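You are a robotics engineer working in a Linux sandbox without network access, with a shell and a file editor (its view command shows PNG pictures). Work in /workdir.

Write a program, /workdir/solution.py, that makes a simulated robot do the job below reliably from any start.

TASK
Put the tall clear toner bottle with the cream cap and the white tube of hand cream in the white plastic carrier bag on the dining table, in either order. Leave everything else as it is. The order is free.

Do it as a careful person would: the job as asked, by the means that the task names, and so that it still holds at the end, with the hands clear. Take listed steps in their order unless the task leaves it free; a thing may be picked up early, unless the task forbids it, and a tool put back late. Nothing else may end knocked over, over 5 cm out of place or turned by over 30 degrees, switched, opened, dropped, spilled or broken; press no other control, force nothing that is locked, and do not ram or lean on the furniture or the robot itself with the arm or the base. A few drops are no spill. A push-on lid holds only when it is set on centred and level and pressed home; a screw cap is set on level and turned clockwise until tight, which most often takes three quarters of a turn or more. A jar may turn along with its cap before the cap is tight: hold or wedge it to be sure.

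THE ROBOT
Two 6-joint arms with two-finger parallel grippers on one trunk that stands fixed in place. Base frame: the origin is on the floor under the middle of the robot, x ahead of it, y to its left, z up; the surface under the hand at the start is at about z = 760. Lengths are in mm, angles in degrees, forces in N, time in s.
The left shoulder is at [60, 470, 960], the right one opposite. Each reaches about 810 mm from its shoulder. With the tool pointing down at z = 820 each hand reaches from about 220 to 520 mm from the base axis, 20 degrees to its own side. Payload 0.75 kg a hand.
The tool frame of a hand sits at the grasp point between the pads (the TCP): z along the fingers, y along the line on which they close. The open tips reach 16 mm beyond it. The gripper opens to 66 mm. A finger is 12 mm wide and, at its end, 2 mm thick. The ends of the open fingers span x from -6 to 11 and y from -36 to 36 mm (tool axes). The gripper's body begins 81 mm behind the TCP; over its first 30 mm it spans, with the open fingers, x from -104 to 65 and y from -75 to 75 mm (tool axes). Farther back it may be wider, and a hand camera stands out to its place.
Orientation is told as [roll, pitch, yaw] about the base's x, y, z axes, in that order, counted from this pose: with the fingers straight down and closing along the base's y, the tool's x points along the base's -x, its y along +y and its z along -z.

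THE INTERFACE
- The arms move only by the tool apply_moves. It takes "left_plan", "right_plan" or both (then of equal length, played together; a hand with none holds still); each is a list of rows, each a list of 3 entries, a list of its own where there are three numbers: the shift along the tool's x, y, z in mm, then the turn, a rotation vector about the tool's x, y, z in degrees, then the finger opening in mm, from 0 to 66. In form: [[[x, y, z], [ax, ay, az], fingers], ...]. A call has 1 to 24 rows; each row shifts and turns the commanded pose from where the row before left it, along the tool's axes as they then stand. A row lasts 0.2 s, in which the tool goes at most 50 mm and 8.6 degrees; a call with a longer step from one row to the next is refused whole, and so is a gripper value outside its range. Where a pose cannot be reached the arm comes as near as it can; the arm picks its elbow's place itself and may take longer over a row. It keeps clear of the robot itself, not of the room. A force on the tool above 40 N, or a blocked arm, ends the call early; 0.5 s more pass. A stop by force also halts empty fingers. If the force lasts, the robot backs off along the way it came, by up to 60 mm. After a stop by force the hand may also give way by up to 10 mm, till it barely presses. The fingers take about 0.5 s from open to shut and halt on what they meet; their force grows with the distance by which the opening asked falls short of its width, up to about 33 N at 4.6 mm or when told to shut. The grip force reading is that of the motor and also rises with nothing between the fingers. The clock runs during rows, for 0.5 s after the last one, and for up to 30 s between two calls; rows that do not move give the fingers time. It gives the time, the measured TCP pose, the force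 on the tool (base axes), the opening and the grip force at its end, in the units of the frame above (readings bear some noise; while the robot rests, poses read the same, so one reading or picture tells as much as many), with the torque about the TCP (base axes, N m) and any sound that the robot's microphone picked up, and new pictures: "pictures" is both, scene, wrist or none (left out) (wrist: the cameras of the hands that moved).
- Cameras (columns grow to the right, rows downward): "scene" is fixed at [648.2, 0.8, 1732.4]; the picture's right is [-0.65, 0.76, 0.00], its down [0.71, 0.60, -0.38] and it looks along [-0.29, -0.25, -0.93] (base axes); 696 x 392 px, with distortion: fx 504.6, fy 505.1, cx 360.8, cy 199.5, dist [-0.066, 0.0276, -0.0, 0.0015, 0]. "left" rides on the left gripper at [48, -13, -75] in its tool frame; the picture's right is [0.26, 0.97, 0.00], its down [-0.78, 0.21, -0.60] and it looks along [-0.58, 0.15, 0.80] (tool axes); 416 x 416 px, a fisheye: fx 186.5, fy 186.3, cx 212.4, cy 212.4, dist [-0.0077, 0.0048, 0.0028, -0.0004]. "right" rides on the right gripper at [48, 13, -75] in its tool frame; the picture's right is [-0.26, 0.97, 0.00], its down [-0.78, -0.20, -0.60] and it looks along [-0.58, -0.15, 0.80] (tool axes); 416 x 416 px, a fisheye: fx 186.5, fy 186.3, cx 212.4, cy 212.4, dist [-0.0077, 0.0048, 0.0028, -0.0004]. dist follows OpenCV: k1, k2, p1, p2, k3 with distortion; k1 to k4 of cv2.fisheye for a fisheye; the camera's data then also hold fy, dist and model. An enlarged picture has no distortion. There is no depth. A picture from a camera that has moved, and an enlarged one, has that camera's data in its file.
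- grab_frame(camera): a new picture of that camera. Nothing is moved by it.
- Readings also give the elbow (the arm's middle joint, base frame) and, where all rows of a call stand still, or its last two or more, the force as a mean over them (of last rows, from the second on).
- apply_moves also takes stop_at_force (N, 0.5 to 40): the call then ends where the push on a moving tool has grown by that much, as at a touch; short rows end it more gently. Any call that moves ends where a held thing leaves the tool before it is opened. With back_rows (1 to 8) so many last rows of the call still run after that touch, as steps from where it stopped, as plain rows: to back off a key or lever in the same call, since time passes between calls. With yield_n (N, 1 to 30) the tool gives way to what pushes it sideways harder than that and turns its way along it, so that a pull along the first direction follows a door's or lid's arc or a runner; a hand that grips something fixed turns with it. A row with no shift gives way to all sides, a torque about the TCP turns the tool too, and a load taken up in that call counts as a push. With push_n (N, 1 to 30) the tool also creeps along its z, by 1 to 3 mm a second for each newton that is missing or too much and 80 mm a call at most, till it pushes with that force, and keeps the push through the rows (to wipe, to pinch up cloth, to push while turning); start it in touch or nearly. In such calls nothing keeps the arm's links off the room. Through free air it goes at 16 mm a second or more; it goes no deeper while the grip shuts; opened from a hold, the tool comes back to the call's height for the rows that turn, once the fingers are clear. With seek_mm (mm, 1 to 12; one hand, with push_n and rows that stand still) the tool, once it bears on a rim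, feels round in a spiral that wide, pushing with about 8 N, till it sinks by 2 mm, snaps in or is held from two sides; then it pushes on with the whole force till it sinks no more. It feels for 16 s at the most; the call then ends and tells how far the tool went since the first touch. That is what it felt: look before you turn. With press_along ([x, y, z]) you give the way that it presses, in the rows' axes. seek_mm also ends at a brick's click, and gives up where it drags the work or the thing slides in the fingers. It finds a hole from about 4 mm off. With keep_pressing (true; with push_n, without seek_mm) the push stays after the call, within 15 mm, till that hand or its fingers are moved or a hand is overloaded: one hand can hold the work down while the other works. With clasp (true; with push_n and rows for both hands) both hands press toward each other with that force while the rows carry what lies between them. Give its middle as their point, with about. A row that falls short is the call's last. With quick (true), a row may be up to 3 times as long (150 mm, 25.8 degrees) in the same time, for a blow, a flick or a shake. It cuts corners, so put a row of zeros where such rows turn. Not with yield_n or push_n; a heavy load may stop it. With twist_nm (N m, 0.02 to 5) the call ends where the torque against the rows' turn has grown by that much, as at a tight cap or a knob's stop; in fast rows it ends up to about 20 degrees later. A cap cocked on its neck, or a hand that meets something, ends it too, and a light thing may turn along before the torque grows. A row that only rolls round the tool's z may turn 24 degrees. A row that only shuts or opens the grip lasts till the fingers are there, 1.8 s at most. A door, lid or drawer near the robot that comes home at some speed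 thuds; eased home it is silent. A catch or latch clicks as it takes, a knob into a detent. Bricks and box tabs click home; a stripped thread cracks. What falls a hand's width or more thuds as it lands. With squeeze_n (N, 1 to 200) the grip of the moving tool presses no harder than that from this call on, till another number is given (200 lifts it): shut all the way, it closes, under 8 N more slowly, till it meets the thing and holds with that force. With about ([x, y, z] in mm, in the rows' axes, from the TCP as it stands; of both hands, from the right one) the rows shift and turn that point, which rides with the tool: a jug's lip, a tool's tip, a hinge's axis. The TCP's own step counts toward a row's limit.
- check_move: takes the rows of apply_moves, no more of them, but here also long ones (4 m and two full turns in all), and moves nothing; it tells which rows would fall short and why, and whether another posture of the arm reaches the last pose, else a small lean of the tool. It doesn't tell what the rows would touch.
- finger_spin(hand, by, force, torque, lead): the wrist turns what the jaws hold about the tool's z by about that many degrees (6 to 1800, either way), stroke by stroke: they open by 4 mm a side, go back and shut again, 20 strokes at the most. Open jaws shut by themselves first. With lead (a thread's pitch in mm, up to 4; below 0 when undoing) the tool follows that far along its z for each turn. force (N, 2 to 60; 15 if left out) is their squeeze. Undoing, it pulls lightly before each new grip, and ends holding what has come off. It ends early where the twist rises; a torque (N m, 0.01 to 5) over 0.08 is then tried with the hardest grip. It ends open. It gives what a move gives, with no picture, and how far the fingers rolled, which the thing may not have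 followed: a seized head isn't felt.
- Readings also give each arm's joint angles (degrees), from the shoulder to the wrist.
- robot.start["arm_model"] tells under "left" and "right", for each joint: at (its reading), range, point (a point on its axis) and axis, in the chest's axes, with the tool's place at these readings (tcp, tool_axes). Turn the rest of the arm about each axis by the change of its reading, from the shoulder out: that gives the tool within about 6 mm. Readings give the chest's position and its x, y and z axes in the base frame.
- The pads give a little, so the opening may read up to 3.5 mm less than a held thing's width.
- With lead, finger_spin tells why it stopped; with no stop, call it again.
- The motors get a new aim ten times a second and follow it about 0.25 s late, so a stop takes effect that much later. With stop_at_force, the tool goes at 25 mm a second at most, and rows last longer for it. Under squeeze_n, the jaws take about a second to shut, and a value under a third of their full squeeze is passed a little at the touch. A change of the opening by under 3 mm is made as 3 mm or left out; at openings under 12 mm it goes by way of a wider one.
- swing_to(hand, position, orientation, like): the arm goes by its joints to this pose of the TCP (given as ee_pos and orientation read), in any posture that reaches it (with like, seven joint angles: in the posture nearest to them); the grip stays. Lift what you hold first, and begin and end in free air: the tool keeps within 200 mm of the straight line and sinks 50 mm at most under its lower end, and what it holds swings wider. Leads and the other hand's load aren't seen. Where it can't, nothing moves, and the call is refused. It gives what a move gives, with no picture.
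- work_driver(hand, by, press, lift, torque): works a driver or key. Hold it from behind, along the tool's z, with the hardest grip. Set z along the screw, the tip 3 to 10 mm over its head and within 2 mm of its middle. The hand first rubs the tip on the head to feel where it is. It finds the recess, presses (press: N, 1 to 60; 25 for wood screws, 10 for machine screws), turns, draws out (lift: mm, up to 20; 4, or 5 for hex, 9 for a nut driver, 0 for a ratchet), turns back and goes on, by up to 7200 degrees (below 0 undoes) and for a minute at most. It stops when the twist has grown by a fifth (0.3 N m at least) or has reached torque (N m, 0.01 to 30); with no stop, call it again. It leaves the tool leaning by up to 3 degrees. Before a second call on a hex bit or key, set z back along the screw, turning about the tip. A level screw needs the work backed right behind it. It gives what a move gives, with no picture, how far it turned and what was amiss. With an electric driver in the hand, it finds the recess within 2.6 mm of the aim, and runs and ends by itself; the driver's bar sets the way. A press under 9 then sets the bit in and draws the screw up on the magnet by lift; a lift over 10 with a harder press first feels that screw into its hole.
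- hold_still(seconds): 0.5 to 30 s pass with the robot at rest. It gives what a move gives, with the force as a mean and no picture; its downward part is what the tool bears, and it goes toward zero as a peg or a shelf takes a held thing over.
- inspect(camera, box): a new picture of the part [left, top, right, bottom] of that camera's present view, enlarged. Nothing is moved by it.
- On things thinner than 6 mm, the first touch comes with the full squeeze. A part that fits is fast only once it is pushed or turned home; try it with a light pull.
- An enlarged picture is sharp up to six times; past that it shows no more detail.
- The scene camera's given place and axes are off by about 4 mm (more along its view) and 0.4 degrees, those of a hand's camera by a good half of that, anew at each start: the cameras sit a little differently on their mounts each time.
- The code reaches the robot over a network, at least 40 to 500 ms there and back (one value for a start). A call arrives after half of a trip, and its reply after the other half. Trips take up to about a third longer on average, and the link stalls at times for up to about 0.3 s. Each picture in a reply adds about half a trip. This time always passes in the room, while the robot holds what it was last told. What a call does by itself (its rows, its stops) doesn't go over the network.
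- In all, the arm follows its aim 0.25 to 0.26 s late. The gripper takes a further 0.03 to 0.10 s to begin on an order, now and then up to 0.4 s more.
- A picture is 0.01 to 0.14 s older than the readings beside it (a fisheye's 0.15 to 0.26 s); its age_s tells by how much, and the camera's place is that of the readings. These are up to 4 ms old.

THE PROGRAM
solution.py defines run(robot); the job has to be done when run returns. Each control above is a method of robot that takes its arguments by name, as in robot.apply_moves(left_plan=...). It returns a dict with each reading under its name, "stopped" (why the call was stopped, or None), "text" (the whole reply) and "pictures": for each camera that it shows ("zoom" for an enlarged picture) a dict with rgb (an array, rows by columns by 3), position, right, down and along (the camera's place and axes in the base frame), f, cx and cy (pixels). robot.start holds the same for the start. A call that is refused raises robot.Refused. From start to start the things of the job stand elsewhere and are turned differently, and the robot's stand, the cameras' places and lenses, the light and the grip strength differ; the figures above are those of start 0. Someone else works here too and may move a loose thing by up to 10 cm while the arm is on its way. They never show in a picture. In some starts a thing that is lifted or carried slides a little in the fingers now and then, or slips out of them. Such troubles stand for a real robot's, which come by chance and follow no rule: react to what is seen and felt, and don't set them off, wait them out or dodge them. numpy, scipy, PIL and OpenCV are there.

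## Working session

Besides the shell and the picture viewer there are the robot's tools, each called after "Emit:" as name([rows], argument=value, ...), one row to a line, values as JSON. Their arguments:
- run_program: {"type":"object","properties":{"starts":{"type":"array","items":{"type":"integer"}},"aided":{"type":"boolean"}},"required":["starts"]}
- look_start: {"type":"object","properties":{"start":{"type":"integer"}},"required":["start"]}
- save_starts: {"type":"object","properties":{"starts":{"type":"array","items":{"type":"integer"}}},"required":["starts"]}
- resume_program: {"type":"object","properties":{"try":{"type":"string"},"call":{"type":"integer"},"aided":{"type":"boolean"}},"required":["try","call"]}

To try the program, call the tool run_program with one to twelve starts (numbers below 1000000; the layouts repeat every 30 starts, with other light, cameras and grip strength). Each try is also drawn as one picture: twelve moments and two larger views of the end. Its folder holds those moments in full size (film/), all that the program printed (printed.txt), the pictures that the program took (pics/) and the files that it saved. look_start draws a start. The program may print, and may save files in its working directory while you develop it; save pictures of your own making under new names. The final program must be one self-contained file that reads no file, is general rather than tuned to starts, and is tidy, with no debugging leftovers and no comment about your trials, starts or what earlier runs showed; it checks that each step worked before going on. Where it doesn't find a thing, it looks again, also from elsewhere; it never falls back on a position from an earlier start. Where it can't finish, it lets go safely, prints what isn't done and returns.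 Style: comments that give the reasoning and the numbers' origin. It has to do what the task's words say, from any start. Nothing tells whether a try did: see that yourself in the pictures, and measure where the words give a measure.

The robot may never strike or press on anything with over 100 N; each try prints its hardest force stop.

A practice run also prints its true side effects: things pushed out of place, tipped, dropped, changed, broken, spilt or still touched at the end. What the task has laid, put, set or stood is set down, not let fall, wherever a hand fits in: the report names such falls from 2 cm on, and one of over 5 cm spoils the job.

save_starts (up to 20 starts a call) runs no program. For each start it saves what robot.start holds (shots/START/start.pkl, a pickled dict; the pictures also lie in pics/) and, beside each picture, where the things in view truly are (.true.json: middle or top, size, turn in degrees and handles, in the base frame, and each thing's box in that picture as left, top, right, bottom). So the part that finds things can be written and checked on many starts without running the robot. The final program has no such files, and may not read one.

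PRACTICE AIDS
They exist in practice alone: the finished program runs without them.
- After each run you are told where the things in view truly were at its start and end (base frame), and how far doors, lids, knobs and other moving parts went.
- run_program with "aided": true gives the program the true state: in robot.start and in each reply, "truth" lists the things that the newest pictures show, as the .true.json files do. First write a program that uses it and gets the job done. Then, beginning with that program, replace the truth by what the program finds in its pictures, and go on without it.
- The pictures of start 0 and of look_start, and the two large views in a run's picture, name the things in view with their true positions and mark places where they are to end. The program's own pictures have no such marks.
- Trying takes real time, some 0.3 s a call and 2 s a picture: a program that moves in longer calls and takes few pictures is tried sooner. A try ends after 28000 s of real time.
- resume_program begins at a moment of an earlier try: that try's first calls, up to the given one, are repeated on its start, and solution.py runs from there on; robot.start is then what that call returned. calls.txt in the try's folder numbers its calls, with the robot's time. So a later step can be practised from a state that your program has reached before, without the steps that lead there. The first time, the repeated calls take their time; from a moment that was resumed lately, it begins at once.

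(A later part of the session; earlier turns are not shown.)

```bash
cd /workdir && cat dev/p4_arm.py
```

```text
# ----------------------------------------------------------------------------------- arms

# Link lengths and joint ranges as robot.start["arm_model"] gives them with all joints at zero.
UPPER_ARM, FOREARM, WRIST_TO_TCP = np.array([59.5, 0, 300]), 300.0, 199.8
JOINT_LOW = np.array([-175, -104, 2, -175, -105, -175])
JOINT_HIGH = np.array([175, 70, 178, 175, 126, 175])
# The wrist reaches 606 mm from the shoulder.  Toward that the elbow's friction reads as ever
# more force on the tool, and would end a move at 40 N.
WRIST_REACH = 578.0
FINGERS_DOWN = turn(Y, 180)
FULL_OPENING = 66.0


class Interrupted(Exception):
    """A step did not work out; the situation has to be looked at afresh."""


def linkage(q):
    """The tool's pose from the shoulder for these joint angles."""
    elbow = turn(Z, q[0]) @ turn(Y, q[1]) @ shift(UPPER_ARM) @ turn(Y, q[2])
    wrist = elbow @ shift(0, 0, FOREARM) @ turn(Z, q[3]) @ turn(Y, q[4])
    return wrist @ turn(Z, q[5]) @ shift(0, 0, WRIST_TO_TCP)


class Arm:
    """One arm: its kinematics, and moves that make up for its misread and soft joints.

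    Poses are those of the scene camera's world; "read" ones are as the robot itself counts.
    """

    def __init__(self, robot, side):
        self.robot, self.side, self.reply = robot, side, robot.start
        model = robot.start["arm_model"][side]
        self.read_shoulder = np.add(model["point"][1], robot.start["chest position"])
        # The left arm counts its three rolling joints the other way round.
        roll = np.sign(model["axis"][0][2])
        self.signs = np.array([roll, 1, 1, roll, 1, roll])
        self.shoulder, self.offsets, self.sightings = self.read_shoulder, np.zeros(6), []
        self.opening = FULL_OPENING
        # Rows continue from the commanded pose, which no reading gives, so it is tracked here.
        self.aim = self.read_pose

    def reading(self, name):
        return self.reply[f"{self.side}_{name}"]

    @property
    def read_pose(self):
        pose = shift(self.reading("ee_pos"))
        pose[:3, :3] = Rotation.from_euler("xyz", self.reading("orientation"), degrees=True).as_matrix()
        return pose @ FINGERS_DOWN

    @property
    def joints(self):
        # Seven angles are read, but the third belongs to no joint of these arms.
        return np.delete(self.reading("joint angles"), 2) * self.signs + self.offsets

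    @property
    def pose(self):
        return self.forward(self.joints)

    @property
    def width(self):
        return self.reading("gripper_width")

    def forward(self, q):
        return shift(self.shoulder) @ linkage(q)

    def read_at(self, q):
        return shift(self.read_shoulder) @ linkage(q - self.offsets)

    def solve(self, pose, reach=WRIST_REACH):
        """Joint angles for a tool pose with the forearm rolled the least, or None."""
        wrist = pose[:3, 3] - WRIST_TO_TCP * pose[:3, 2] - self.shoulder
        span, upper = np.linalg.norm(wrist), np.linalg.norm(UPPER_ARM)
        # Nearer than 150 mm the hand would fold against the arm's own foot.
        if span > reach or np.hypot(wrist[0], wrist[1]) < 150:
            return None
        slope = np.degrees(np.arccos(wrist[2] / span))
        at_shoulder = np.degrees(np.arccos((upper**2 + span**2 - FOREARM**2) / (2 * upper * span)))
        at_wrist = np.degrees(np.arccos((FOREARM**2 + span**2 - upper**2) / (2 * FOREARM * span)))
        lean = slope - at_shoulder - heading(UPPER_ARM[[2, 0]])
        hand = (turn(Z, heading(wrist)) @ turn(Y, slope + at_wrist))[:3, :3].T @ pose[:3, :3]
        roll = (heading(hand[:, 2]) + 90) % 180 - 90
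        hand = turn(Z, -roll)[:3, :3] @ hand
        pitch = heading(hand[[2, 0], 2])
        q = np.array([heading(wrist), lean, slope + at_wrist - lean, roll, pitch,
                      heading(hand[1, [1, 0]])])
        # 6 degrees from each joint's end leave room for corrections.
        return q if np.all((q > JOINT_LOW + 6) & (q < JOINT_HIGH - 6)) else None

    def facing(self, point, tilt):
        """The tool at point, tilted from straight down away from the shoulder."""
        away = heading(point - self.shoulder)
        return shift(point) @ turn(Z, away) @ turn(Y, -tilt) @ FINGERS_DOWN

    def as_read(self, pose):
        """What the readings are when the tool is at this pose."""
        q = self.solve(pose, reach=605)
        q = self.joints if q is None else q
        return self.read_at(q) @ inverse(self.forward(q)) @ pose

    def look(self, tool_pose):
        """A picture from the hand's camera, placed as if the tool were at this pose."""
        return View(self.robot, self.side, 1.8, tool_pose @ inverse(self.read_pose))

    def calibrate(self, shape, seen, known):
        """Learn the joints' offsets from where the hand saw a thing and where it is known to be.

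        A few degrees of forearm roll put a level hand up to 50 mm aside.  A shift of the
        shoulder takes up the scene camera's own error of 4 mm and 0.4 degrees.
        """
        self.sightings.append((self.joints - self.offsets, shape, inverse(self.pose) @ seen, known))
        # Pointing down in mid-reach, the tips read true to some millimetres.
        down = self.solve(self.facing(self.shoulder + [450, 0, -100], 0))

        def misfit(guess):
            offsets, moved = guess[:6], guess[6:]
            # Each term is in units of its likely size; the rolling joints are read the worst.
            terms = [offsets / [2, 0.7, 0.7, 4, 1.5, 1.5], moved / [7, 7, 2],
                     (linkage(down + offsets) - linkage(down))[:3, 3] / 4]
            for q, thing, in_tool, place in self.sightings:
                pose = shift(self.read_shoulder + moved) @ linkage(q + offsets) @ in_tool
                error = in_tool[:3, :3] @ pose[:3, :3].T @ (middle(thing, pose) - middle(thing, place))
                # A picture gives bearings far better than distances and turns.
                terms += [error / [3, 3, 10],
                          turn_between(place, pose) / [3, 3, np.inf if thing.is_round else 4]]
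            return np.concatenate(terms)

        best = least_squares(misfit, np.zeros(9), loss="soft_l1", f_scale=2).x
        self.offsets, self.shoulder = best[:6], self.read_shoulder + best[6:]

    def send(self, aims, **options):
        """Command the tool through these read poses, a row each; False if a row fell short."""
        rows = [[(inverse(a) @ b)[:3, 3].tolist(), turn_between(a, b).tolist(), self.opening]
                for a, b in zip([self.aim] + aims, aims)]
        try:
            self.reply = self.robot.apply_moves(**{self.side + "_plan": rows}, **options)
        except self.robot.Refused as refusal:
            raise Interrupted(f"the {self.side} arm was refused a move: {refusal}") from refusal
        self.aim = aims[-1]
        if self.reply["stopped"]:
            self.aim = self.read_pose
            raise Interrupted(f"the {self.side} arm {self.reply['stopped']}")
        # Sag and friction leave the hand up to 40 mm and 4 degrees behind; far more means it is lost.
        now = self.read_pose
        astray = distance(self.aim, now) > 60 or np.linalg.norm(turn_between(self.aim, now)) > 10
        if astray or "out of reach" in self.reply["text"]:
            self.hold_here()
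            return False
        return True

    def hold_here(self):
        """Command the pose that the arm has, since a row that fell short leaves its aim unknown."""
        self.aim = self.read_pose
        with suppress(self.robot.Refused):
            self.reply = self.robot.swing_to(hand=self.side, position=self.reading("ee_pos"),
                                             orientation=self.reading("orientation"),
                                             like=self.reading("joint angles"))

    def follow(self, way, step):
        """Go through these sets of joint angles; False if the arm fell short or its load slid."""
        aims, width = [], self.width
        for q in way:
            aims += line(aims[-1] if aims else self.aim, self.read_at(q), step)
            # A call that begins with a straight wrist tends to fall short, so none ends there.
            if len(aims) > 20 or (len(aims) > 10 and abs(q[4]) > 16) or q is way[-1]:
                whole = all(self.send(aims[i:i + 24]) for i in range(0, len(aims), 24))
                # Both things taper upward, so the fingers close in as one slides down.
                if not whole or width - self.width > 1.5:
                    return False
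                aims = []
        return True

    def reach(self, pose, step=15, tolerance=3.0, tries=4):
        """Go straight to a pose, then aim beyond it by what the soft joints fall short."""
        goal = self.as_read(pose)
        for _ in range(tries):
            now = self.read_pose
            if distance(now, goal) < tolerance and np.linalg.norm(turn_between(now, goal)) < 3:
                break
            aim = self.aim.copy()
            aim[:3, :3] = goal[:3, :3] @ now[:3, :3].T @ aim[:3, :3]
            aim[:3, 3] += goal[:3, 3] - now[:3, 3]
            # Sag and friction account for up to 40 mm; more would only press on something.
            aim = blend(goal, aim, min(1.0, 40 / max(distance(goal, aim), 1e-6)))
            while (np.linalg.norm(carry(aim, -WRIST_TO_TCP * Z) - self.read_shoulder) > 600
                   and distance(goal, aim) > 1):
                aim = blend(goal, aim, 0.7)
            self.send(line(self.aim, aim, step))
        if distance(self.read_pose, goal) > tolerance + 20:
            raise Interrupted(f"the {self.side} hand does not get where it is sent")

    def touch_down(self, height):
        """Go down in short steps, by about height, till the hand stays behind its command."""
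        # Till the hand is seen to follow, friction alone may hold it back by 20 mm.
        free_lag = 20
        for _ in range(int(max(height, 0) / 5) + 14):
            before = self.read_pose[2, 3]
            self.send([raised(self.aim, -5)])
            lag = self.read_pose[2, 3] - self.aim[2, 3]
            if before - self.read_pose[2, 3] > 4:
                free_lag = lag
            # The arm gives about 0.7 N a millimetre, so this is a press of 4 to 8 N.
            elif lag > free_lag + 6:
                return

    def ease_off(self):
        """Raise an aim that lies well under the hand, so that its tips don't bear on the table."""
        lag = self.read_pose[2, 3] - self.aim[2, 3]
        # Friction alone accounts for up to 8 mm.
        if lag > 8:
            self.send(line(self.aim, raised(self.aim, lag), 15))

    def set_fingers(self, opening, **options):
        """Open or shut the fingers; three still rows give them the half second that they take."""
        self.opening = opening
        self.send([self.aim] * 3, **options)
```

```bash
cd /workdir && cat dev/p1_geometry.py dev/p2_shapes.py dev/p6_bag.py
```

```text
"""Put the toner bottle and the tube of hand cream into the carrier bag.

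The bag lies slumped on the table, and its mouth is shorter than either thing.  Each thing is
therefore gripped from the side, slid foot first under the rim and laid flat on the bag's floor.
Only the right hand reaches the bag; what it cannot grip is first moved along the table.

Lengths are in mm and angles in degrees; a pose is a 4 x 4 matrix in the base frame.
"""
from contextlib import suppress
from itertools import product

import cv2
import numpy as np
from scipy.ndimage import distance_transform_edt
from scipy.optimize import least_squares
from scipy.spatial import cKDTree
from scipy.spatial.transform import Rotation

TABLE_Z = 760.0
X, Y, Z = np.eye(3)


# ---------------------------------------------------------------------------------- poses

def shift(*offset):
    pose = np.eye(4)
    pose[:3, 3] = np.hstack(offset)
    return pose


def turn(axis, degrees):
    pose = np.eye(4)
    pose[:3, :3] = cv2.Rodrigues(unit(axis) * np.radians(degrees))[0]
    return pose


def unit(vector):
    return np.asarray(vector, float) / np.linalg.norm(vector)


def inverse(pose):
    return np.linalg.inv(pose)


def carry(pose, points):
    return np.asarray(points) @ pose[:3, :3].T + pose[:3, 3]


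def heading(vector):
    return np.degrees(np.arctan2(vector[1], vector[0]))


def first(entry):
    return entry[0]


def turn_between(a, b):
    """Rotation vector in degrees that takes pose a to pose b, in the axes of a."""
    return Rotation.from_matrix(a[:3, :3].T @ b[:3, :3]).as_rotvec(degrees=True)


def distance(a, b):
    return np.linalg.norm(a[:3, 3] - b[:3, 3])


def blend(a, b, share):
    """The pose that share of the way from a to b, on a straight line and turning evenly."""
    pose = a.copy()
    pose[:3, :3] = a[:3, :3] @ cv2.Rodrigues(np.radians(turn_between(a, b)) * share)[0]
    pose[:3, 3] += share * (b[:3, 3] - a[:3, 3])
    return pose


def line(a, b, step):
    """The poses after a up to b, at most step mm and step / 4 degrees (8 at most) apart."""
    # A row may shift by 50 mm and turn by 8.6 degrees.
    angle = np.linalg.norm(turn_between(a, b))
    count = int(max(distance(a, b) / step, angle / min(step / 4, 8))) + 1
    return [blend(a, b, (i + 1) / count) for i in range(count)]


def backed(pose, by):
    return pose @ shift(0, 0, -by)


def raised(pose, by):
    return shift(0, 0, by) @ pose


def frame(origin, z_axis, x_hint):
    """The pose with this z axis whose x axis comes nearest to x_hint."""
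    z_axis = unit(z_axis)
    y_axis = unit(np.cross(z_axis, x_hint))
    pose = shift(origin)
    pose[:3, :3] = np.column_stack([np.cross(y_axis, z_axis), y_axis, z_axis])
    return pose


# --------------------------------------------------------------------------------- shapes

class Shape:
    """A thing as oval sections (height, half width along x, along y) over its foot's middle."""

    def __init__(self, name, sections, rests=(), grips=(), pinches=(), insets=(), seam=None):
        self.name, self.rests, self.grips, self.seam = name, rests, grips, seam
        self.pinches = list(product(range(45, 136, 15), pinches))
        self.sections = np.array(sections, float)
        self.length = self.sections[-1, 0]
        self.middle = Z * self.length / 2
        self.is_round = np.allclose(self.sections[:, 1], self.sections[:, 2])
        heights = np.union1d(self.sections[:, 0], np.arange(0, self.length, 8))
        self.parts = [(self.rings(heights, 36), 1.0)]
        # A cap or a liquid shows an outline of its own, even in front of the clear body.
        self.parts += [(self.rings(np.linspace(low, high, 4), 36), share) for low, high, share in insets]

    def half_widths(self, heights):
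        return [np.interp(heights, self.sections[:, 0], self.sections[:, i]) for i in (1, 2)]

    def rings(self, heights, count):
        """Points of the surface: one ring of count points for each height."""
        heights = np.asarray(heights, float)
        a, b = self.half_widths(heights)
        angles = np.linspace(0, 2 * np.pi, count, endpoint=False)
        return np.dstack([np.outer(a, np.cos(angles)), np.outer(b, np.sin(angles)),
                          np.outer(heights, np.ones(count))])

    def skin(self):
        return self.rings(np.linspace(0, self.length, 9), 8).reshape(-1, 3)

    def gaps(self, points):
        """How far points, given in the thing's own axes, are outside it."""
        along = np.clip(points[:, 2], 0, self.length)
        beside = np.hypot(points[:, 0], points[:, 1]) - self.half_widths(along)[0]
        beyond = np.abs(points[:, 2] - along)
        return np.where(beyond > 0, np.hypot(np.maximum(beside, 0), beyond), beside)

    def misfit(self, height, opening):
        """By how much the fingers' opening disagrees with a grip at about that height."""
        wide, narrow = self.half_widths(height + np.array([-10, 0, 10]))
        # Pads and thing give by up to 6 mm.
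        return max(0, opening - 2 * wide.max(), 2 * narrow.min() - 6 - opening)

    def contour(self, picture, pose, count):
        lines = [outline(picture, rings, pose, int(count * share)) for rings, share in self.parts]
        if self.seam:
            # The groove round a cap shows where it is seen within 60 degrees of square on.
            ring, normals = loop(picture, self.rings([self.seam], count // 2)[0], pose)
            shows = ring[:, :2] @ unit(carry(inverse(pose), picture.eye) - Z * self.seam)[:2] > ring[0, 0] / 2
            lines.append((ring[shows], normals[shows]))
        return [np.concatenate(column) for column in zip(*lines)]

    def standing(self):
        """The ways it can stand at the origin, close enough for one of them to match."""
        return [turn(Z, yaw) for yaw in ([0] if self.is_round else range(0, 180, 15))]

    def lying(self):
        """The ways it can lie with its middle over the origin."""
        return [turn(Z, yaw) @ frame([-self.length / 2, 0, foot], [self.length, 0, top - foot], across)
                for foot, top, across in self.rests for yaw in range(0, 360, 8)]


class Outline:
    """A slumped thing as its widest loop: radius and height for every 10 degrees round it."""

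    is_round = False

    def __init__(self, name, top, radii, heights):
        self.name, self.top, self.radii = name, top, radii
        angles = np.radians(np.arange(0, 360, 5))
        radii, heights = (np.interp(angles, angles[::2], values, period=2 * np.pi)
                          for values in (radii, heights))
        self.rim = np.column_stack([radii * np.cos(angles), radii * np.sin(angles), heights])
        self.middle = Z * heights.mean()

    def skin(self):
        return self.rim

    def gaps(self, points):
        radii = np.interp(heading(points.T), range(0, 360, 10), self.radii, period=360)
        return np.maximum(np.hypot(points[:, 0], points[:, 1]) - radii, points[:, 2] - self.top)

    def contour(self, picture, pose, count):
        return loop(picture, self.rim, pose)

    def standing(self):
        return [turn(Z, yaw) for yaw in range(0, 360, 6)]


# The sections are the things' sizes, as measured in enlarged pictures.
# rests: how high the ends of its axis are when it lies, and where its x axis then points;
#   the tube lies on a tapering face or on its edge.
# grips: the angle between fingers and axis, and the height over the foot, best first.  A level
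#   grip near the middle holds best; steeper ones go higher, so that the hand clears the top.
# pinches: heights at which it can be lifted lying, at any angle, though not carried to the bag.
# insets: the heights between which a part shows by itself, and its weight beside the outline.
BOTTLE = Shape("toner bottle",
               [(0, 22, 22), (3, 24, 24), (146, 24, 24), (160, 18.5, 18.5), (174, 11.5, 11.5),
                (179, 14, 14), (201, 14, 14)],
               rests=[(24, 24, Y)], grips=[(75, 100), (60, 105), (45, 122), (30, 138)],
               pinches=[70, 100], insets=[(179, 201, 0.3)])
# Between the fingers its foot is out of view, but the yellowish liquid's level shows any slide.
HELD_BOTTLE = Shape(BOTTLE.name, BOTTLE.sections, insets=[(179, 201, 0.3), (46, 76, 0.5)])
TUBE = Shape("hand cream tube",
             [(0, 19, 19), (20, 19.5, 19.5), (24, 20, 20), (45, 21, 19), (65, 23.5, 16),
              (90, 26.5, 11), (115, 29.5, 5.5), (132, 31, 1), (140, 31, 1)],
             rests=[(23, 3, Y), (19, 31, Z)], grips=[(70, 58), (60, 58), (45, 62), (30, 75)],
             pinches=[14, 40], seam=21)
# The slumped bag's outline round its middle, likewise measured; its film stands 82 mm high.
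BAG = Outline("carrier bag", 82,
              [175, 172, 169, 177, 187, 186, 172, 161, 155, 151, 151, 154, 160, 169, 172, 165, 177, 174,
               171, 185, 179, 177, 175, 165, 155, 137, 132, 131, 137, 144, 153, 152, 159, 168, 168, 174],
              [83, 79, 79, 81, 78, 65, 54, 49, 45, 42, 42, 45, 52, 64, 76, 81, 70, 50,
               46, 57, 60, 56, 56, 59, 65, 74, 74, 72, 68, 64, 60, 72, 79, 83, 86, 85])


# The bottle goes first: a tube in the mouth would pull the rim down and lie in its way.
THINGS = (BOTTLE, TUBE)
# Near the gripper's most, in N; both things are capped and take it without harm.
SQUEEZE = 30


def is_standing(pose):
    return pose[2, 2] > 0.7


def spin(shape, pose, degrees):
    """So many degrees of doubt about a thing's heading, unless its heading doesn't show."""
    return 0 if shape.is_round and is_standing(pose) else degrees


def centred(held):
    """A thing's pose in tool axes once the closing fingers have drawn it into their middle."""
    return frame(held[:3, 3] * [1, 0, 1], held[:3, 2] * [1, 0, 1], held[:3, 0])


def grip_height(held):
    """How far over its foot a thing is gripped, given its pose in tool axes."""
    return -held[:3, 3] @ held[:3, 2]


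def swing(held, earlier):
    """The angle between a thing's axes in two poses."""
    return np.degrees(np.arccos(min(1, held[:3, 2] @ earlier[:3, 2])))


def swung_back(held, earlier):
    """A thing's pose in tool axes, turned about the TCP till its axis points as it did earlier."""
    now, then = (frame(np.zeros(3), pose[:3, 2], held[:3, 0]) for pose in (held, earlier))
    return then @ inverse(now) @ held


def middle(shape, pose):
    return carry(pose, shape.middle)


# -------------------------------------------------------------------------------- the bag

# The mouth's extent in the bag's axes, measured like its outline.
MOUTH_X, MOUTH_Y = (-120, 15), 62
# A lane: a point in the mouth and the heading in which the foot is slid in.  Both run across the
# mouth, about square to the right arm, and leave the things side by side.
LANES = {BOTTLE: ((-42, 0), 100), TUBE: ((-76, 0), 100)}
# Stations on a lane: how far along it the foot is, how high, and the thing's slant.  The foot
# comes down from well over the film, and goes under the far rim without touching the floor,
# which it would drag along.  When the top end has passed the near rim, the thing is laid flat.
STATIONS = {BOTTLE: [(15, 150, 40), (25, 44, 40), (70, 38, 30), (108, 34, 22), (130, 31, 14), (130, 27, 1)],
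            TUBE: [(15, 140, 35), (25, 46, 35), (55, 42, 25), (82, 38, 14), (85, 23, 1)]}


def laying_poses(arm, shape, held, bag):
    """Tool poses that slide a thing, held at that pose in tool axes, into the bag."""
    # Swung by over 45 degrees from square to the fingers, it would take the hand into the table.
    if not -0.7 < held[2, 2] < 0.2:
        raise Interrupted(f"the {shape.name} has swung round in the fingers")
    point, way = LANES[shape]
    lane = bag @ shift(point, 0) @ turn(Z, way)
    ahead, side = lane[:3, 0], lane[:3, 1] * np.sign(lane[:3, 1] @ (lane[:3, 3] - arm.shoulder))
    # The hand stays as upright as its reach allows, so that the fingers keep off the rim.
    for lean in np.radians(range(0, 46, 3)):
        poses = [tool_for(held, carry(lane, [along, 0, height]),
                          Z * np.sin(np.radians(slant)) - ahead * np.cos(np.radians(slant)),
                          side * np.sin(lean) - Z * np.cos(lean))
                 for along, height, slant in STATIONS[shape]]
        # A thing that sits deep in the fingers would have their tips go into the table.
        tips = np.array([[0, -25, 16], [0, 25, 16]])
        poses = [raised(pose, max(0, TABLE_Z - carry(pose, tips)[:, 2].min())) for pose in poses]
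        if posture_cost(arm, poses) < np.inf:
            return poses
    raise Interrupted(f"the {shape.name} can't be laid in the bag as it is held")
```

```bash
cd /workdir && cat dev/p3_see.py dev/p5_plan.py; cat dev/x_log.py dev/x_move.py tmp/ed.py tmp/lg.sh
```

```text
# ------------------------------------------------------------------------------- pictures

# Mixes of brightness, redness and yellowness.  The table cloth is half as yellow as it is red,
# so CREAM is blind to it as it is to the bag and its creases, and shows the yellowish things.
ALL_SHADES, CREAM = np.diag([1, 1.5, 1.5]), np.array([[0], [-0.5], [1]])


class Picture:
    """A picture with its camera's model and the directions of its edges.

    grain is the blur, in pixels, that evens out its noise; correction moves the camera from
    where the readings put it to where it is believed to be.
    """

    def __init__(self, data, grain, correction=np.eye(4), weights=ALL_SHADES):
        self.data, self.rgb, self.correction = data, data["rgb"], correction
        self.eye = carry(correction, data["position"])
        self.axes = np.array([data["right"], data["down"], data["along"]]) @ correction[:3, :3].T
        self.size = np.array(self.rgb.shape[1::-1])
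        # Logarithms make an edge in the shade count as much as one in the light.
        red, green, blue = np.log(blur(self.rgb.astype(np.float32), grain) + 8).transpose(2, 0, 1)
        self.shades = np.dstack([(red + green + blue) / 3, red - green, green - blue])
        dy, dx = np.gradient(self.shades @ np.float32(weights), axis=(0, 1))
        power = (dx**2 + dy**2).sum(2)
        # Doubled angles, so that dark-to-light and light-to-dark agree.  The length goes to 1
        # for all edges well over the grain, so the clear bottle's faint ones count in full.
        self.edges = ((dx + 1j * dy)**2).sum(2) / (power + 6 * np.median(power) + 1e-6)
        if data.get("model") == "fisheye":
            # The round picture ends 1.12 rad off its axis, and that rim is no thing's edge.
            rows, columns = np.indices(power.shape)
            self.edges[np.hypot(columns - data["cx"], rows - data["cy"]) > 1.09 * data["f"]] = 0
        self.blurred = {}

    def creams(self, grain=2.5):
        """The same view with only the edges of yellowish things; colour is grainier than light."""
        return Picture(self.data, grain, self.correction, CREAM)

    def colour_merit(self, shape, pose):
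        """Up to 0.2 for being more cream-coloured along a thing's axis than round about."""
        cream = (self.shades @ CREAM)[..., 0]
        axis = carry(pose, np.linspace(0.1, 0.9, 40)[:, None] * Z * shape.length)
        # Both things stand out by 0.04 or more unless glare washes them out.
        return 5 * np.clip(self.sample(cream - np.median(cream), self.project(axis)).mean(), 0, 0.04)

    def project(self, points):
        x, y, z = np.moveaxis((np.asarray(points) - self.eye) @ self.axes.T, -1, 0)
        data = self.data
        k = data.get("dist", np.zeros(5))
        if data.get("model") == "fisheye":
            radius = np.hypot(x, y) + 1e-9
            angle = np.arctan2(radius, z)
            scale = angle * np.polyval([*k[::-1], 1], angle**2) / radius
            x, y = x * scale, y * scale
        else:
            x, y = x / z, y / z
            r2 = x * x + y * y
            scale = 1 + r2 * (k[0] + r2 * (k[1] + r2 * k[4]))
            x, y = (x * scale + 2 * k[2] * x * y + k[3] * (r2 + 2 * x * x),
                    y * scale + 2 * k[3] * x * y + k[2] * (r2 + 2 * y * y))
        return np.stack([data["f"] * x + data["cx"], data.get("fy", data["f"]) * y + data["cy"]], -1)

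    def pixels_per_mm(self, point):
        return self.data["f"] / np.linalg.norm(point - self.eye)

    def sample(self, image, pixels):
        """The image's values at these pixels; zero outside it."""
        index = np.rint(pixels).astype(int)
        inside = np.all((index >= 0) & (index < self.size), -1)
        index[~inside] = 0
        return image[index[..., 1], index[..., 0]] * inside

    def edges_within(self, pixels):
        key = round(pixels * 2) / 2
        if key not in self.blurred:
            self.blurred[key] = blur(self.edges.real, key) + 1j * blur(self.edges.imag, key)
        return self.blurred[key]


class View(Picture):
    """A camera's whole picture, of which parts can be enlarged as long as the camera stays."""

    def __init__(self, robot, camera, grain, correction=np.eye(4)):
        super().__init__(robot.grab_frame(camera=camera)["pictures"][camera], grain, correction)
        self.robot, self.camera = robot, camera

    def enlarged(self, shape, pose, margin):
        """A close view of a thing with margin mm round it."""
        pixels = self.project(carry(pose, shape.skin()))
        margin *= self.pixels_per_mm(pose[:3, 3])
        low = np.clip(pixels.min(0) - margin, 0, self.size - 20)
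        high = np.clip(pixels.max(0) + margin, low + 20, self.size)
        reply = self.robot.inspect(camera=self.camera, box=[int(v) for v in (*low, *high)])
        return Picture(reply["pictures"]["zoom"], 1.5, self.correction)


def blur(image, sigma):
    return cv2.GaussianBlur(np.ascontiguousarray(image), (0, 0), max(sigma, 0.1))


def outline(picture, rings, pose, count):
    """Points of the rings that lie on their outline in the picture, and its doubled normals."""
    pixels = picture.project(carry(pose, rings))
    low, span = pixels.min((0, 1)), np.ptp(pixels, axis=(0, 1))
    pixels = ((pixels - low) * 240 / span.max() + 2).astype(np.float32)
    canvas = np.zeros((245, 245), np.uint8)
    for i in range(len(pixels) - 1):
        hull = cv2.convexHull(pixels[i:i + 2].reshape(-1, 2))
        cv2.fillConvexPoly(canvas, np.rint(hull).astype(np.int32), 1)
    border = max(cv2.findContours(canvas, cv2.RETR_EXTERNAL, cv2.CHAIN_APPROX_NONE)[0], key=len)[:, 0]
    picks = np.linspace(0, len(border), count, endpoint=False).astype(int)
    tangents = (border[(picks + 5) % len(border)] - border[picks - 5]) @ [1, 1j]
    nearest = cKDTree(pixels.reshape(-1, 2)).query(border[picks])[1]
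    return rings.reshape(-1, 3)[nearest], -np.exp(2j * np.angle(tangents))


def loop(picture, points, pose):
    """The points of a closed line, and its doubled normals in the picture."""
    pixels = picture.project(carry(pose, points)) @ [1, 1j]
    return points, -np.exp(2j * np.angle(np.roll(pixels, -1) - np.roll(pixels, 1)))


def agreement(picture, contour, poses, slack):
    """For each pose, how well the picture's edges run along the contour: from -1 to 1."""
    points, normals = contour
    placed = points @ poses[:, :3, :3].transpose(0, 2, 1) + poses[:, None, :3, 3]
    edges = picture.sample(picture.edges_within(slack), picture.project(placed))
    return (edges * normals.conj()).real.mean(1)


def fit(picture, shape, guess, spread, pivot=None, draws=20000):
    """The best (agreement, pose) near a guess that is off by about spread: 3 shifts, 3 turns."""
    random = np.random.default_rng(0)
    spread = np.array(spread, float)
    pivot = middle(shape, guess) if pivot is None else pivot
    scale = picture.pixels_per_mm(middle(shape, guess))

    def nudged(steps):
        moves = np.tile(np.eye(4), (len(steps), 1, 1))
        moves[:, :3, :3] = Rotation.from_rotvec(steps[:, 3:], degrees=True).as_matrix()
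        moves[:, :3, 3] = steps[:, :3] + pivot - moves[:, :3, :3] @ pivot
        return moves @ guess

    def rate(steps, contour, slack):
        # The small penalty only settles what the picture leaves open.
        penalty = 0.004 * ((steps / np.maximum(spread, 1e-6))**2).sum(1)
        return agreement(picture, contour, nudged(steps), slack * scale) - penalty

    steps = random.normal(size=(draws, 6)) * spread
    steps = steps[np.argsort(-rate(steps, shape.contour(picture, guess, 50), 2.5))[:200]]
    stride = np.minimum(spread, [3, 3, 3, 2, 2, 3])
    results = []
    # The six best that differ are each homed in on, with ever less slack (mm) on the edges.
    while len(steps) and len(results) < 6:
        step = steps[:1]
        steps = steps[np.abs(steps - step).max(1) > 8]
        for size, slack in ((1.5, 2), (1, 1.5), (1, 1), (0.6, 1), (0.4, 0.6), (0.25, 0.6)):
            contour = shape.contour(picture, nudged(step)[0], 100)
            for _ in range(2):
                tries = step + random.normal(size=(200, 6)) * stride * size
                step = tries[np.argsort(-rate(tries, contour, slack))[:10]].mean(0, keepdims=True)
        results.append((rate(step, contour, slack)[0], nudged(step)[0]))
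    return max(results, key=first)


class Table:
    """A map of the bare table top within the arms' reach, from one picture."""

    CELL = 5.0

    def __init__(self, picture):
        x, y = np.meshgrid(np.arange(150, 850, self.CELL), np.arange(-750, 750, self.CELL))
        self.cells = np.dstack([x, y, np.full_like(x, TABLE_Z)])
        # Greys fill over a quarter of a picture and give its colour cast; the cloth is 0.37 redder.
        redness = picture.shades[..., 1] - np.percentile(picture.shades[..., 1], 25)
        redness = blur(picture.sample(redness, picture.project(self.cells)), 1.5)
        self.bare = redness > 0.2
        # Either thing hides the cloth, is not blue, and stands within 700 mm of a shoulder.
        self.suspect = (self.within(15, ~self.bare) & self.within(90, self.bare)
                        & ~self.within(30, redness < -0.2) & (np.hypot(x - 60, np.abs(y) - 470) < 700))

    def within(self, mm, mask):
        return (distance_transform_edt(~mask) * self.CELL <= mm) & mask.any()

    def covered_since(self, earlier):
        """A mask of the table near cells that were well bare in an earlier map and are not now."""
        return self.within(60, ~self.bare & ~earlier.within(10, ~earlier.bare))

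    def free(self, mm):
        """Spots, 40 mm apart, that have nothing but bare table within so many mm."""
        spots = self.cells[distance_transform_edt(np.pad(self.bare, 1))[1:-1, 1:-1] * self.CELL >= mm]
        return spots[np.all(spots[:, :2] % 40 == 0, axis=1)]


def candidates(picture, shape, postures, spots, slack, count):
    """The likeliest poses of a thing in one of these postures at one of these spots."""
    found = []
    # Within a tile of 120 mm the thing is seen from much the same side.
    tiles = np.unique(spots[:, :2] // 120, axis=0, return_inverse=True)[1].ravel()
    for tile in np.unique(tiles):
        here = spots[tiles == tile]
        pixels = slack * picture.pixels_per_mm(here[0])
        for posture in postures:
            poses = np.tile(posture, (len(here), 1, 1))
            poses[:, :3, 3] += here
            contour = shape.contour(picture, shift(here.mean(0)) @ posture, 40)
            scores = agreement(picture, contour, poses, pixels)
            found.append((scores.max(), poses[scores.argmax()]))
    best = []
    for _, pose in sorted(found, key=lambda entry: -entry[0]):
        if len(best) < count and all(distance(pose, other) > 30 for other in best):
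            best.append(pose)
    return best


# ------------------------------------------------------------------------------- planning

def box_points(x_range, y_range, z_range, spacing=25):
    axes = [np.linspace(a, b, int((b - a) / spacing) + 2) for a, b in (x_range, y_range, z_range)]
    return np.stack(np.meshgrid(*axes), -1).reshape(-1, 3)


# The open hand in tool axes, from the gripper's given sizes: tips, finger frames (two boxes),
# camera, body (two boxes) and wrist.
HAND = np.vstack([box_points((-6, 11), (-36, 36), (-5, 16)),
                  box_points((-12, 18), (-55, 55), (-40, -25)),
                  box_points((-20, 25), (-75, 75), (-70, -55)),
                  box_points((35, 62), (-26, 26), (-81, -63)),
                  box_points((-45, 65), (-75, 75), (-130, -81)),
                  box_points((-104, -45), (-35, 35), (-160, -81)),
                  box_points((-40, 40), (-40, 40), (-240, -150), 40)])
# The robot's own base plate ends at x = 180 and lies 127 mm under the shoulders.
PLATE_EDGE, PLATE_Z = 180.0, 833.0
# From this far back along the fingers, their tips are 50 mm clear of either thing.
BACK_OFF = 90.0
# Gripped at less than this angle to its axis, a thing would bring the hand down on the bag.
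LAYING_ANGLE = 60


def clearance(points, places):
    """Least distance of the points from the base plate and from the things at their places."""
    gaps = [shape.gaps(carry(inverse(pose), points)).min() for shape, pose in places.items()]
    return min(gaps + [np.maximum(points[:, 0] - PLATE_EDGE, points[:, 2] - PLATE_Z).min()])


def posture_cost(arm, poses):
    """How awkward these poses in a row are for the arm; infinite where it can't follow them.

    The unit, here and in all other costs, is what 60 degrees of forearm roll are worth.
    """
    joints = [arm.solve(pose) for pose in poses]
    if any(q is None for q in joints):
        return np.inf
    joints = np.array(joints)
    bend, roll, pitch = joints[:, 2], np.abs(joints[:, 3]), joints[:, 4] * np.sign(joints[0, 4])
    # With the wrist almost straight, any turn out of the arm's plane spins the forearm.
    if pitch.min() < 8 or np.any((pitch < 20) & (roll > 10)) or np.abs(np.diff(joints, axis=0)).max() > 60:
        return np.inf
    return roll.max() / 60 + max(0, 22 - pitch.min()) / 20 + max(0, 65 - bend.min()) / 30


def handling_cost(arm, tool, others):
    """The cost of coming to a tool pose along the fingers and leaving it upward, or back."""
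    way = [backed(tool, BACK_OFF), backed(tool, BACK_OFF / 2), tool, raised(tool, 40)]
    cost = posture_cost(arm, way)
    if cost == np.inf or carry(tool, HAND)[:, 2].min() < TABLE_Z:
        return np.inf
    gap = min(clearance(carry(stage, HAND), others) for stage in way)
    # The calibrated hand is good to about 8 mm; 35 mm also cover its lag while it moves.
    return cost + max(0, 35 - gap) / 12 if gap > 8 else np.inf


def proper_grips(shape, pose, least_angle=0):
    """The grips by which a thing can be stood up, or with LAYING_ANGLE, be laid in the bag."""
    angle, height = shape.grips[0]
    # A lying thing can also be taken from about straight above, which needs the least room;
    # 6 mm higher up, so that the hand's body clears the table if it has to be stood up again.
    from_above = [] if is_standing(pose) else [(angle + 12, height + 6)]
    return [grip for grip in from_above + shape.grips if grip[0] >= least_angle]


def best_grip(arm, shape, pose, others, grips, failed=()):
    """The cost and the tool's pose in the thing's axes for the best of these grips that is clear."""
    best = np.inf, None
    for angle, height in grips:
        spot = carry(pose, [0, 0, height])
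        if is_standing(pose):
            base, sides = frame(spot, Z, spot - arm.shoulder), range(-120, 121, 15)
        else:
            base, sides = frame(spot, pose[:3, 2], -Z), range(-40, 41, 10)
        for side in sides:
            tool = base @ turn(Z, side) @ turn(Y, -angle) @ FINGERS_DOWN @ shift(0, 0, 3)
            # On a lying thing the tips have to stay over the table.
            short = max(0, TABLE_Z + 3 - carry(tool, HAND)[:, 2].min())
            if short > 12:
                continue
            tool = raised(tool, short)
            cost = handling_cost(arm, tool, others) + abs(shape.grips[0][0] - angle) / 45
            cost += 0 if is_standing(pose) else abs(side) / 30
            # Taken by its flat faces, a tube is a wedge that works its way out of the fingers.
            cost += 0 if shape.is_round else 0.6 * (tool[:3, 1] @ pose[:3, 1])**2
            # Where a try has failed, another way in is better.
            cost += sum(distance(backed(tool, BACK_OFF), backed(other, BACK_OFF)) < 30 for other in failed)
            if cost < best[0]:
                best = cost, inverse(pose) @ tool
    return best


def laying_cost(arm, shape, pose, others):
    """The cost of gripping a thing at this pose so that it can be laid in the bag."""
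    return best_grip(arm, shape, pose, others, proper_grips(shape, pose, LAYING_ANGLE))[0]


def tool_for(held, foot, axis, fingers):
    """The tool pose that puts a held thing's foot and axis so, the fingers as near as can be."""
    return frame(foot, axis, fingers) @ inverse(frame(held[:3, 3], held[:3, 2], Z))


def best_stand(arm, held, spot, others):
    """The cost and the tool pose for standing a held thing on a spot."""
    tools = [tool_for(held, spot, Z, carry(turn(Z, side), spot - arm.shoulder))
             for side in range(-60, 61, 15)]
    return min(((handling_cost(arm, tool, others), tool) for tool in tools), key=first)


def route(arm, goal, load, places, floor):
    """Joint angles on a way to goal that keeps the hand and its load (in tool axes) clear.

    Except straight above its ends, the way also keeps them over the height floor.
    """
    def lifted(pose, by):
        # Higher up the arm reaches less far, so the pose is drawn toward the shoulder.
        inward = unit((arm.shoulder - pose[:3, 3]) * [1, 1, 0])
        for pull in range(0, 150, 15):
            q = arm.solve(shift(pull * inward) @ raised(pose, by), reach=565)
            if q is not None:
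                return q
        return None

    points = np.vstack([HAND, *load])
    start, end = arm.pose, arm.solve(goal, reach=595)
    best = np.inf, None
    for rise_start, rise_end in sorted(product((0, 60, 120, 180, 240), repeat=2), key=sum):
        effort = (rise_start + rise_end) / 50
        stops = [arm.joints] + [lifted(pose, rise) for pose, rise in
                                ((start, rise_start), (goal, rise_end)) if rise] + [end]
        if best[0] <= effort or any(q is None for q in stops):
            continue
        # Moving the joints evenly keeps every pose on the way within reach.
        way = [q for a, b in zip(stops, stops[1:])
               for q in np.linspace(a, b, int(np.abs(b - a).max() / 4) + 2)[1:]]
        too_near = too_low = 0
        for pose in map(arm.forward, way):
            placed = carry(pose, points)
            offsets = [(pose - other)[:3, 3] for other in (start, goal)]
            # The ends of the way may be tight and low; elsewhere 55 mm cover the arm's sag.
            margin = min(55, *(np.linalg.norm(offset) / 3 for offset in offsets))
            aside = min(np.linalg.norm(offset[:2]) for offset in offsets)
            too_near = max(too_near, margin - clearance(placed, places))
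            too_low = max(too_low, min(floor + 55 - placed[:, 2].min(), aside))
        # A knock is far worse than a detour: each mm too near counts as rising 150 mm more.
        best = min(best, (effort + 3 * too_near + too_low, way), key=first)
    if best[1] is None:
        raise Interrupted(f"the {arm.side} arm has no way to its next pose")
    return best[1]


def viewpoint(arm, point, tilts):
    """A pose over all the things with the fingers pointing at a spot, at one of these tilts."""
    for tilt, away in product(tilts, (280, 320, 360, 420, 500)):
        pose = backed(arm.facing(point, tilt), away)
        # 65 mm over the tallest thing cover the tips' length and the uncalibrated arm's errors.
        if pose[2, 3] > TABLE_Z + BOTTLE.length + 65 and arm.solve(pose, reach=560) is not None:
            return pose
    raise Interrupted(f"the {arm.side} arm has nowhere to look from")


# ===== development harness (not part of the final program) =====
import pickle, sys, time, traceback
np.set_printoptions(precision=1, suppress=True, linewidth=200)
LOG = {'fits': [], 'calls': []}; STATE = {'T': {}, 't': 0}
OUT = open('log.txt', 'w'); _print = print
def say(*a): _print(*a, file=OUT, flush=True)
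def print(*a): _print(*a); say('SAYS', *a)
def tpose(sh):
    T = STATE['T']
    if sh is BAG: return shift(T['plastic carrier bag']['centre'][:2], 760) if 'plastic carrier bag' in T else None
    if sh.name not in T: return None
    t = T[sh.name]
    if sh.name == BOTTLE.name and 'toner bottle cap' in T:
        a = unit(np.array(T['toner bottle cap']['centre']) - t['centre']); return frame(np.array(t['centre']) - 99 * a, a, X if abs(a[0]) < .9 else Y)
    return shift(np.array(t['centre']) - sh.length / 2 * Z) @ turn(Z, t['yaw'])
def I(v): return '[' + ' '.join(str(int(round(x))) for x in v) + ']'
def brief():
    T = STATE['T']; out = ''
    for n in ('toner bottle', 'hand cream tube', 'plastic carrier bag'):
        if n in T:
            s = f" {n[:3]}{I(T[n]['centre'])}" + (f"t{T[n]['tilt']}" if 'tilt' in T[n] else '')
            if STATE.get(n) != s: out += s
            STATE[n] = s
    return out
def stack(): return [f.name for f in traceback.extract_stack()[:-2] if f.name in dir(Job)]
class Spy:
    def __init__(s, robot): s.r = robot; s.start = robot.start; s.Refused = robot.Refused; s.n = 0
    def __getattr__(s, name):
        def call(**kw):
            if 'hook' in STATE: STATE['hook'](s.r, name, kw, stack())
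            r = getattr(s.r, name)(**kw); s.n += 1
            STATE['T'].update({t['name']: t for t in r.get('truth', [])}); STATE['t'] = r.get('t', STATE['t'])
            who = stack()
            if name in ('apply_moves', 'swing_to'):
                h = kw.get('hand') or ('left' if 'left_plan' in kw else 'right'); a = getattr(STATE['job'], h); old = a.reply; a.reply = r
                odd = [l[:200] for l in r['text'].splitlines() if not l.startswith(('left_', 'right_', 'chest', 't:', 'right joints', 'left joints', 'stops so'))]
                say(f"#{s.n} t{r['t']:.0f} {'/'.join(w[:8] for w in who[-2:])} {h[0]}{len(kw[h + '_plan']) if name == 'apply_moves' else 'S'} w{a.width} {I(a.pose[:3, 3])} d{I((a.aim - a.read_pose)[:3, 3])} F{np.linalg.norm(r[h + '_wrist_force']):.0f}{brief()}", *odd)
                LOG['calls'].append((s.n, who, h, a.joints - a.offsets, a.pose, a.width, dict(STATE['T']), r[h + '_wrist_force'])); a.reply = old
            return r
        return call
_fit = fit
def fit(picture, shape, guess, spread, **kw):
    score, pose = _fit(picture, shape, guess, spread, **kw)
    who = stack(); job = STATE['job']
    P = tpose(shape); msg = ''
    if who[-1] == 'check_grip':
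        a = pose[:3, 2]; s0 = -pose[:3, 3] @ a
        msg = f"s {s0:.0f} off {I(pose[:3, 3] + s0 * a)} ang {np.degrees(np.arctan2(-a[2], -a[0])):.0f}"
        if P is not None: msg += f" err {I(middle(shape, job.arm.pose @ pose) - middle(shape, P))}"
    elif P is not None: msg = f"err {I(middle(shape, pose) - middle(shape, P))}"
    say(f"     fit {'/'.join(w[:8] for w in who[-2:])} {shape.name[:3]} {score:.2f} moved {I(middle(shape, pose) - middle(shape, guess))} {msg}" + (f" at {I(middle(shape, pose)[:2])} {'up' if is_standing(pose) else 'ly'} col {picture.colour_merit(shape, pose):.2f}" if 'search' in who and shape is not BAG else ''))
    d = dict(picture.data); d['position'] = picture.eye; d['right'], d['down'], d['along'] = picture.axes
    LOG['fits'].append((who, shape.name, d, guess, spread, kw, score, pose, dict(STATE['T']), job.arm and job.arm.pose, job.arm and job.arm.width))
    return score, pose
def wrapm(cls, name, before=None, after=None):
    f = getattr(cls, name)
    def g(self, *a, **k):
        if before: before(self, *a)
        r = f(self, *a, **k)
        if after: after(self, *a)
        return r
    setattr(cls, name, g)
wrapm(Arm, 'calibrate', after=lambda self, *a: say('     cal', self.side, self.offsets, self.shoulder - self.read_shoulder))
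wrapm(Job, '__init__', before=lambda self, robot: STATE.update(job=self))
_hold = Arm.hold_here
def _hold_here(self):
    say('HOLD', 'reach' if 'out of reach' in self.reply['text'] else 'ASTRAY', '%.0f mm %.0f deg' % (distance(self.aim, self.read_pose), np.linalg.norm(turn_between(self.aim, self.read_pose))))
    _hold(self)
Arm.hold_here = _hold_here
def _sent(self, *a): LOG.setdefault('lags', []).append((stack()[-2:], distance(self.aim, self.read_pose), np.linalg.norm(turn_between(self.aim, self.read_pose))))
wrapm(Arm, 'send', after=_sent)
def _pick(self, arm, shape, grip):
    tool = self.places[shape] @ grip
    say('PICK', arm.side, shape.name, I(self.places[shape][:3, 3]), 'standing' if is_standing(self.places[shape]) else 'LYING', 'angle %.0f' % np.degrees(np.arccos(-grip[2, 2])), 'h %.0f' % grip[2, 3], 'across %.0f' % np.degrees(np.arccos(abs(grip[0, 1]))), 'q', I(arm.solve(tool)), 'cost %.2f' % handling_cost(arm, tool, self.places_but(shape)))
wrapm(Job, 'pick', before=_pick)
def _bagshot(self):
    say('SURVEY', [(s.name[:3], I(carry(inverse(self.places[BAG]), middle(s, p)))) for s, p in self.places.items() if s is not BAG], 'bag', I(self.places[BAG][:3, 3]), 'yaw %.0f' % heading(self.places[BAG][:3, 0]), 'todo', [s.name[:3] for s in self.to_do])
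    if len(self.to_do) < 2 or len(self.places) < 3:
        p = self.scene.enlarged(BAG, self.places[BAG], 10); LOG.setdefault('bags', []).append((p.data, self.scene.data, dict(self.places)[BAG], dict(STATE['T']), [s.name for s in self.to_do]))
wrapm(Job, 'survey', after=_bagshot)
_run = run
def run(robot):
    try: _run(Spy(robot))
    finally: pickle.dump(LOG, open('log.pkl', 'wb'))

# ===== injection: the believed places go stale while the arm is on its way =====
def _offset(job):
    rng = STATE.setdefault('rng', np.random.default_rng(int(abs(job.robot.start['left_wrist_force'][0] * 100 + job.robot.start['right_ee_pos'][1] * 10))))
    a = rng.uniform(0, 2 * np.pi); return shift(rng.uniform(40, 100) * np.array([np.cos(a), np.sin(a), 0]))
_approach, _bear, _lay = Job.approach, Job.take_bearings, Job.lay_in_bag
def _stale(self, arm, shape, grip):
    done = STATE.setdefault('moved', {})
    if shape not in done:
        for _ in range(30):
            d = _offset(self)
            if handling_cost(arm, d @ self.places[shape] @ grip, self.places_but(shape)) < np.inf: break
        done[shape] = self.places[shape]; self.places[shape] = d @ self.places[shape]; STATE['late'] = shape; say('INJECTED move', shape.name, I(d[:3, 3]))
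    return _approach(self, arm, shape, grip)
def _bearings(self, arm, shape, tilts):
    if STATE.get('late') is shape:
        STATE['late'] = None; stale = self.places[shape]; self.places[shape] = STATE['moved'][shape]
        _bear(self, arm, shape, tilts); self.places[shape] = stale
    else: _bear(self, arm, shape, tilts)
def _laying(self):
    if 'bagmoved' not in STATE and self.load is STATE['rng'].choice([BOTTLE, TUBE]):
        STATE['bagmoved'] = 1; d = _offset(self); self.places[BAG] = d @ self.places[BAG]; say('INJECTED move bag', I(d[:3, 3]))
    _lay(self)
Job.approach, Job.take_bearings, Job.lay_in_bag = _stale, _bearings, _laying
def sub(f, a, b):
    f = '/workdir/dev/' + f; s = open(f).read(); assert s.count(a) == 1, (f, a, s.count(a)); open(f, 'w').write(s.replace(a, b))
def cut(f, a, b, new):
    f = '/workdir/dev/' + f; s = open(f).read(); i = s.index(a); j = s.index(b, i) if b else len(s); open(f, 'w').write(s[:i] + new + s[j:])
#!/bin/bash
# compact view of a log: best check_grip fit only, no bag/find fits
python3 - "$@" <<'P'
import sys,re
L=open(f'/workdir/runs/{sys.argv[1]}/log.txt').read().splitlines()
a=int(sys.argv[2]) if len(sys.argv)>2 else 0; b=int(sys.argv[3]) if len(sys.argv)>3 else 1e9
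n=0; grp=[]
for l in L:
    m=re.match(r'#(\d+)',l)
    if m: n=int(m[1])
    if 'check_gr' in l and 'fit' in l: grp.append(l); continue
    if grp and a<=n<=b+1: print(max(grp,key=lambda l:float(l.split()[3])))
    grp=[]
    if 'find_bag' in l and float(l.split()[3])<0.42: continue
    if a<=n<=b: print(l.replace('pick/pick','pick').replace('step/','')[:220])
P
```

```bash
cd /workdir && for r in runs/0{29,30,37,39,40,41}_start*; do grep -h "confirm_ car" $r/log.txt | paste - - | awk -v r=$r '{print r, $2, $4, "|", $0}' | sed -E 's/\|.*fit [a-z_\/]+ car/|/' ; done | sort -k3 -n | head -40; echo; for r in runs/0{29,30,37,39,40,41}_start*; do grep -h "confirm_ car" $r/log.txt | paste - - ; done | wc -l
```

```text
runs/041_start725 lay_in_b/confirm_ 0.01 | 0.58 moved [60 38 0] err [-9 0 0]
runs/041_start721 lay_in_b/confirm_ 0.07 | 0.71 moved [48 21 0] err [0 -3 0]
runs/041_start727 lay_in_b/confirm_ 0.07 | 0.35 moved [-70 32 0] err [-14 -9 0]
runs/041_start723 lay_in_b/confirm_ 0.08 | 0.47 moved [23 -52 0] err [-5 -5 0]
runs/041_start726 lay_in_b/confirm_ 0.10 | 0.63 moved [-65 -37 0] err [0 5 0]
runs/041_start728 lay_in_b/confirm_ 0.12 | 0.52 moved [41 -20 0] err [1 2 0]
runs/029_start512 lay_in_b/confirm_ 0.30 | 0.32 moved [8 0 0] 
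runs/029_start519 lay_in_b/confirm_ 0.35 | 0.35 moved [1 1 0] 
runs/040_start712 lay_in_b/confirm_ 0.36 | 0.38 moved [-1 0 0] err [-1 -1 0]
runs/040_start713 lay_in_b/confirm_ 0.36 | 0.36 moved [0 0 0] err [-4 -2 0]
runs/029_start519 lay_in_b/confirm_ 0.38 | 0.41 moved [1 0 0] 
runs/030_start530 lay_in_b/confirm_ 0.38 | 0.39 moved [1 -1 0] 
runs/037_start704 lay_in_b/confirm_ 0.39 | 0.41 moved [-5 0 0] 
runs/030_start524 lay_in_b/confirm_ 0.40 | 0.40 moved [0 0 0] 
runs/030_start533 lay_in_b/confirm_ 0.40 | 0.51 moved [-10 16 0] 
runs/040_start714 lay_in_b/confirm_ 0.41 | 0.42 moved [0 0 0] err [-4 -1 0]
runs/029_start516 lay_in_b/confirm_ 0.42 | 0.43 moved [1 -1 0] 
runs/030_start526 lay_in_b/confirm_ 0.42 | 0.45 moved [-1 -2 0] 
runs/039_start530 lay_in_b/confirm_ 0.42 | 0.42 moved [1 -1 0] err [-14 3 0]
runs/041_start728 lay_in_b/confirm_ 0.42 | 0.43 moved [1 -2 0] err [-5 3 0]
runs/037_start701 lay_in_b/confirm_ 0.43 | 0.44 moved [2 0 0] 
runs/037_start709 lay_in_b/confirm_ 0.43 | 0.44 moved [-2 -1 0] 
runs/040_start714 lay_in_b/confirm_ 0.43 | 0.44 moved [0 -1 0] err [-5 -4 0]
runs/029_start514 lay_in_b/confirm_ 0.44 | 0.48 moved [-13 -1 0] 
runs/030_start522 lay_in_b/confirm_ 0.44 | 0.44 moved [-1 0 0] 
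runs/030_start526 calibrat/confirm_ 0.44 | 0.46 moved [-1 -2 0] 
runs/037_start704 lay_in_b/confirm_ 0.44 | 0.44 moved [0 -1 0] 
runs/041_start722 lay_in_b/confirm_ 0.44 | 0.46 moved [-1 3 0] err [-2 4 0]
runs/040_start706 lay_in_b/confirm_ 0.45 | 0.47 moved [2 0 0] err [-2 4 0]
runs/040_start713 lay_in_b/confirm_ 0.46 | 0.46 moved [0 0 0] err [2 -4 0]
runs/041_start723 lay_in_b/confirm_ 0.46 | 0.47 moved [-1 -1 0] err [-4 -4 0]
runs/029_start510 calibrat/confirm_ 0.47 | 0.48 moved [1 -1 0] 
runs/029_start512 lay_in_b/confirm_ 0.47 | 0.47 moved [3 1 0] 
runs/029_start518 lay_in_b/confirm_ 0.47 | 0.51 moved [-4 1 0] 
runs/030_start530 lay_in_b/confirm_ 0.47 | 0.47 moved [1 -1 0] 
runs/037_start700 lay_in_b/confirm_ 0.47 | 0.50 moved [-5 0 0] 
runs/039_start530 lay_in_b/confirm_ 0.47 | 0.48 moved [2 0 0] err [-4 3 0]
runs/039_start680 lay_in_b/confirm_ 0.47 | 0.48 moved [2 0 0] err [-12 10 0]
runs/041_start721 lay_in_b/confirm_ 0.47 | 0.48 moved [0 0 0] err [0 -2 0]
runs/041_start728 lay_in_b/confirm_ 0.47 | 0.47 moved [0 0 0] err [1 2 0]

180
```

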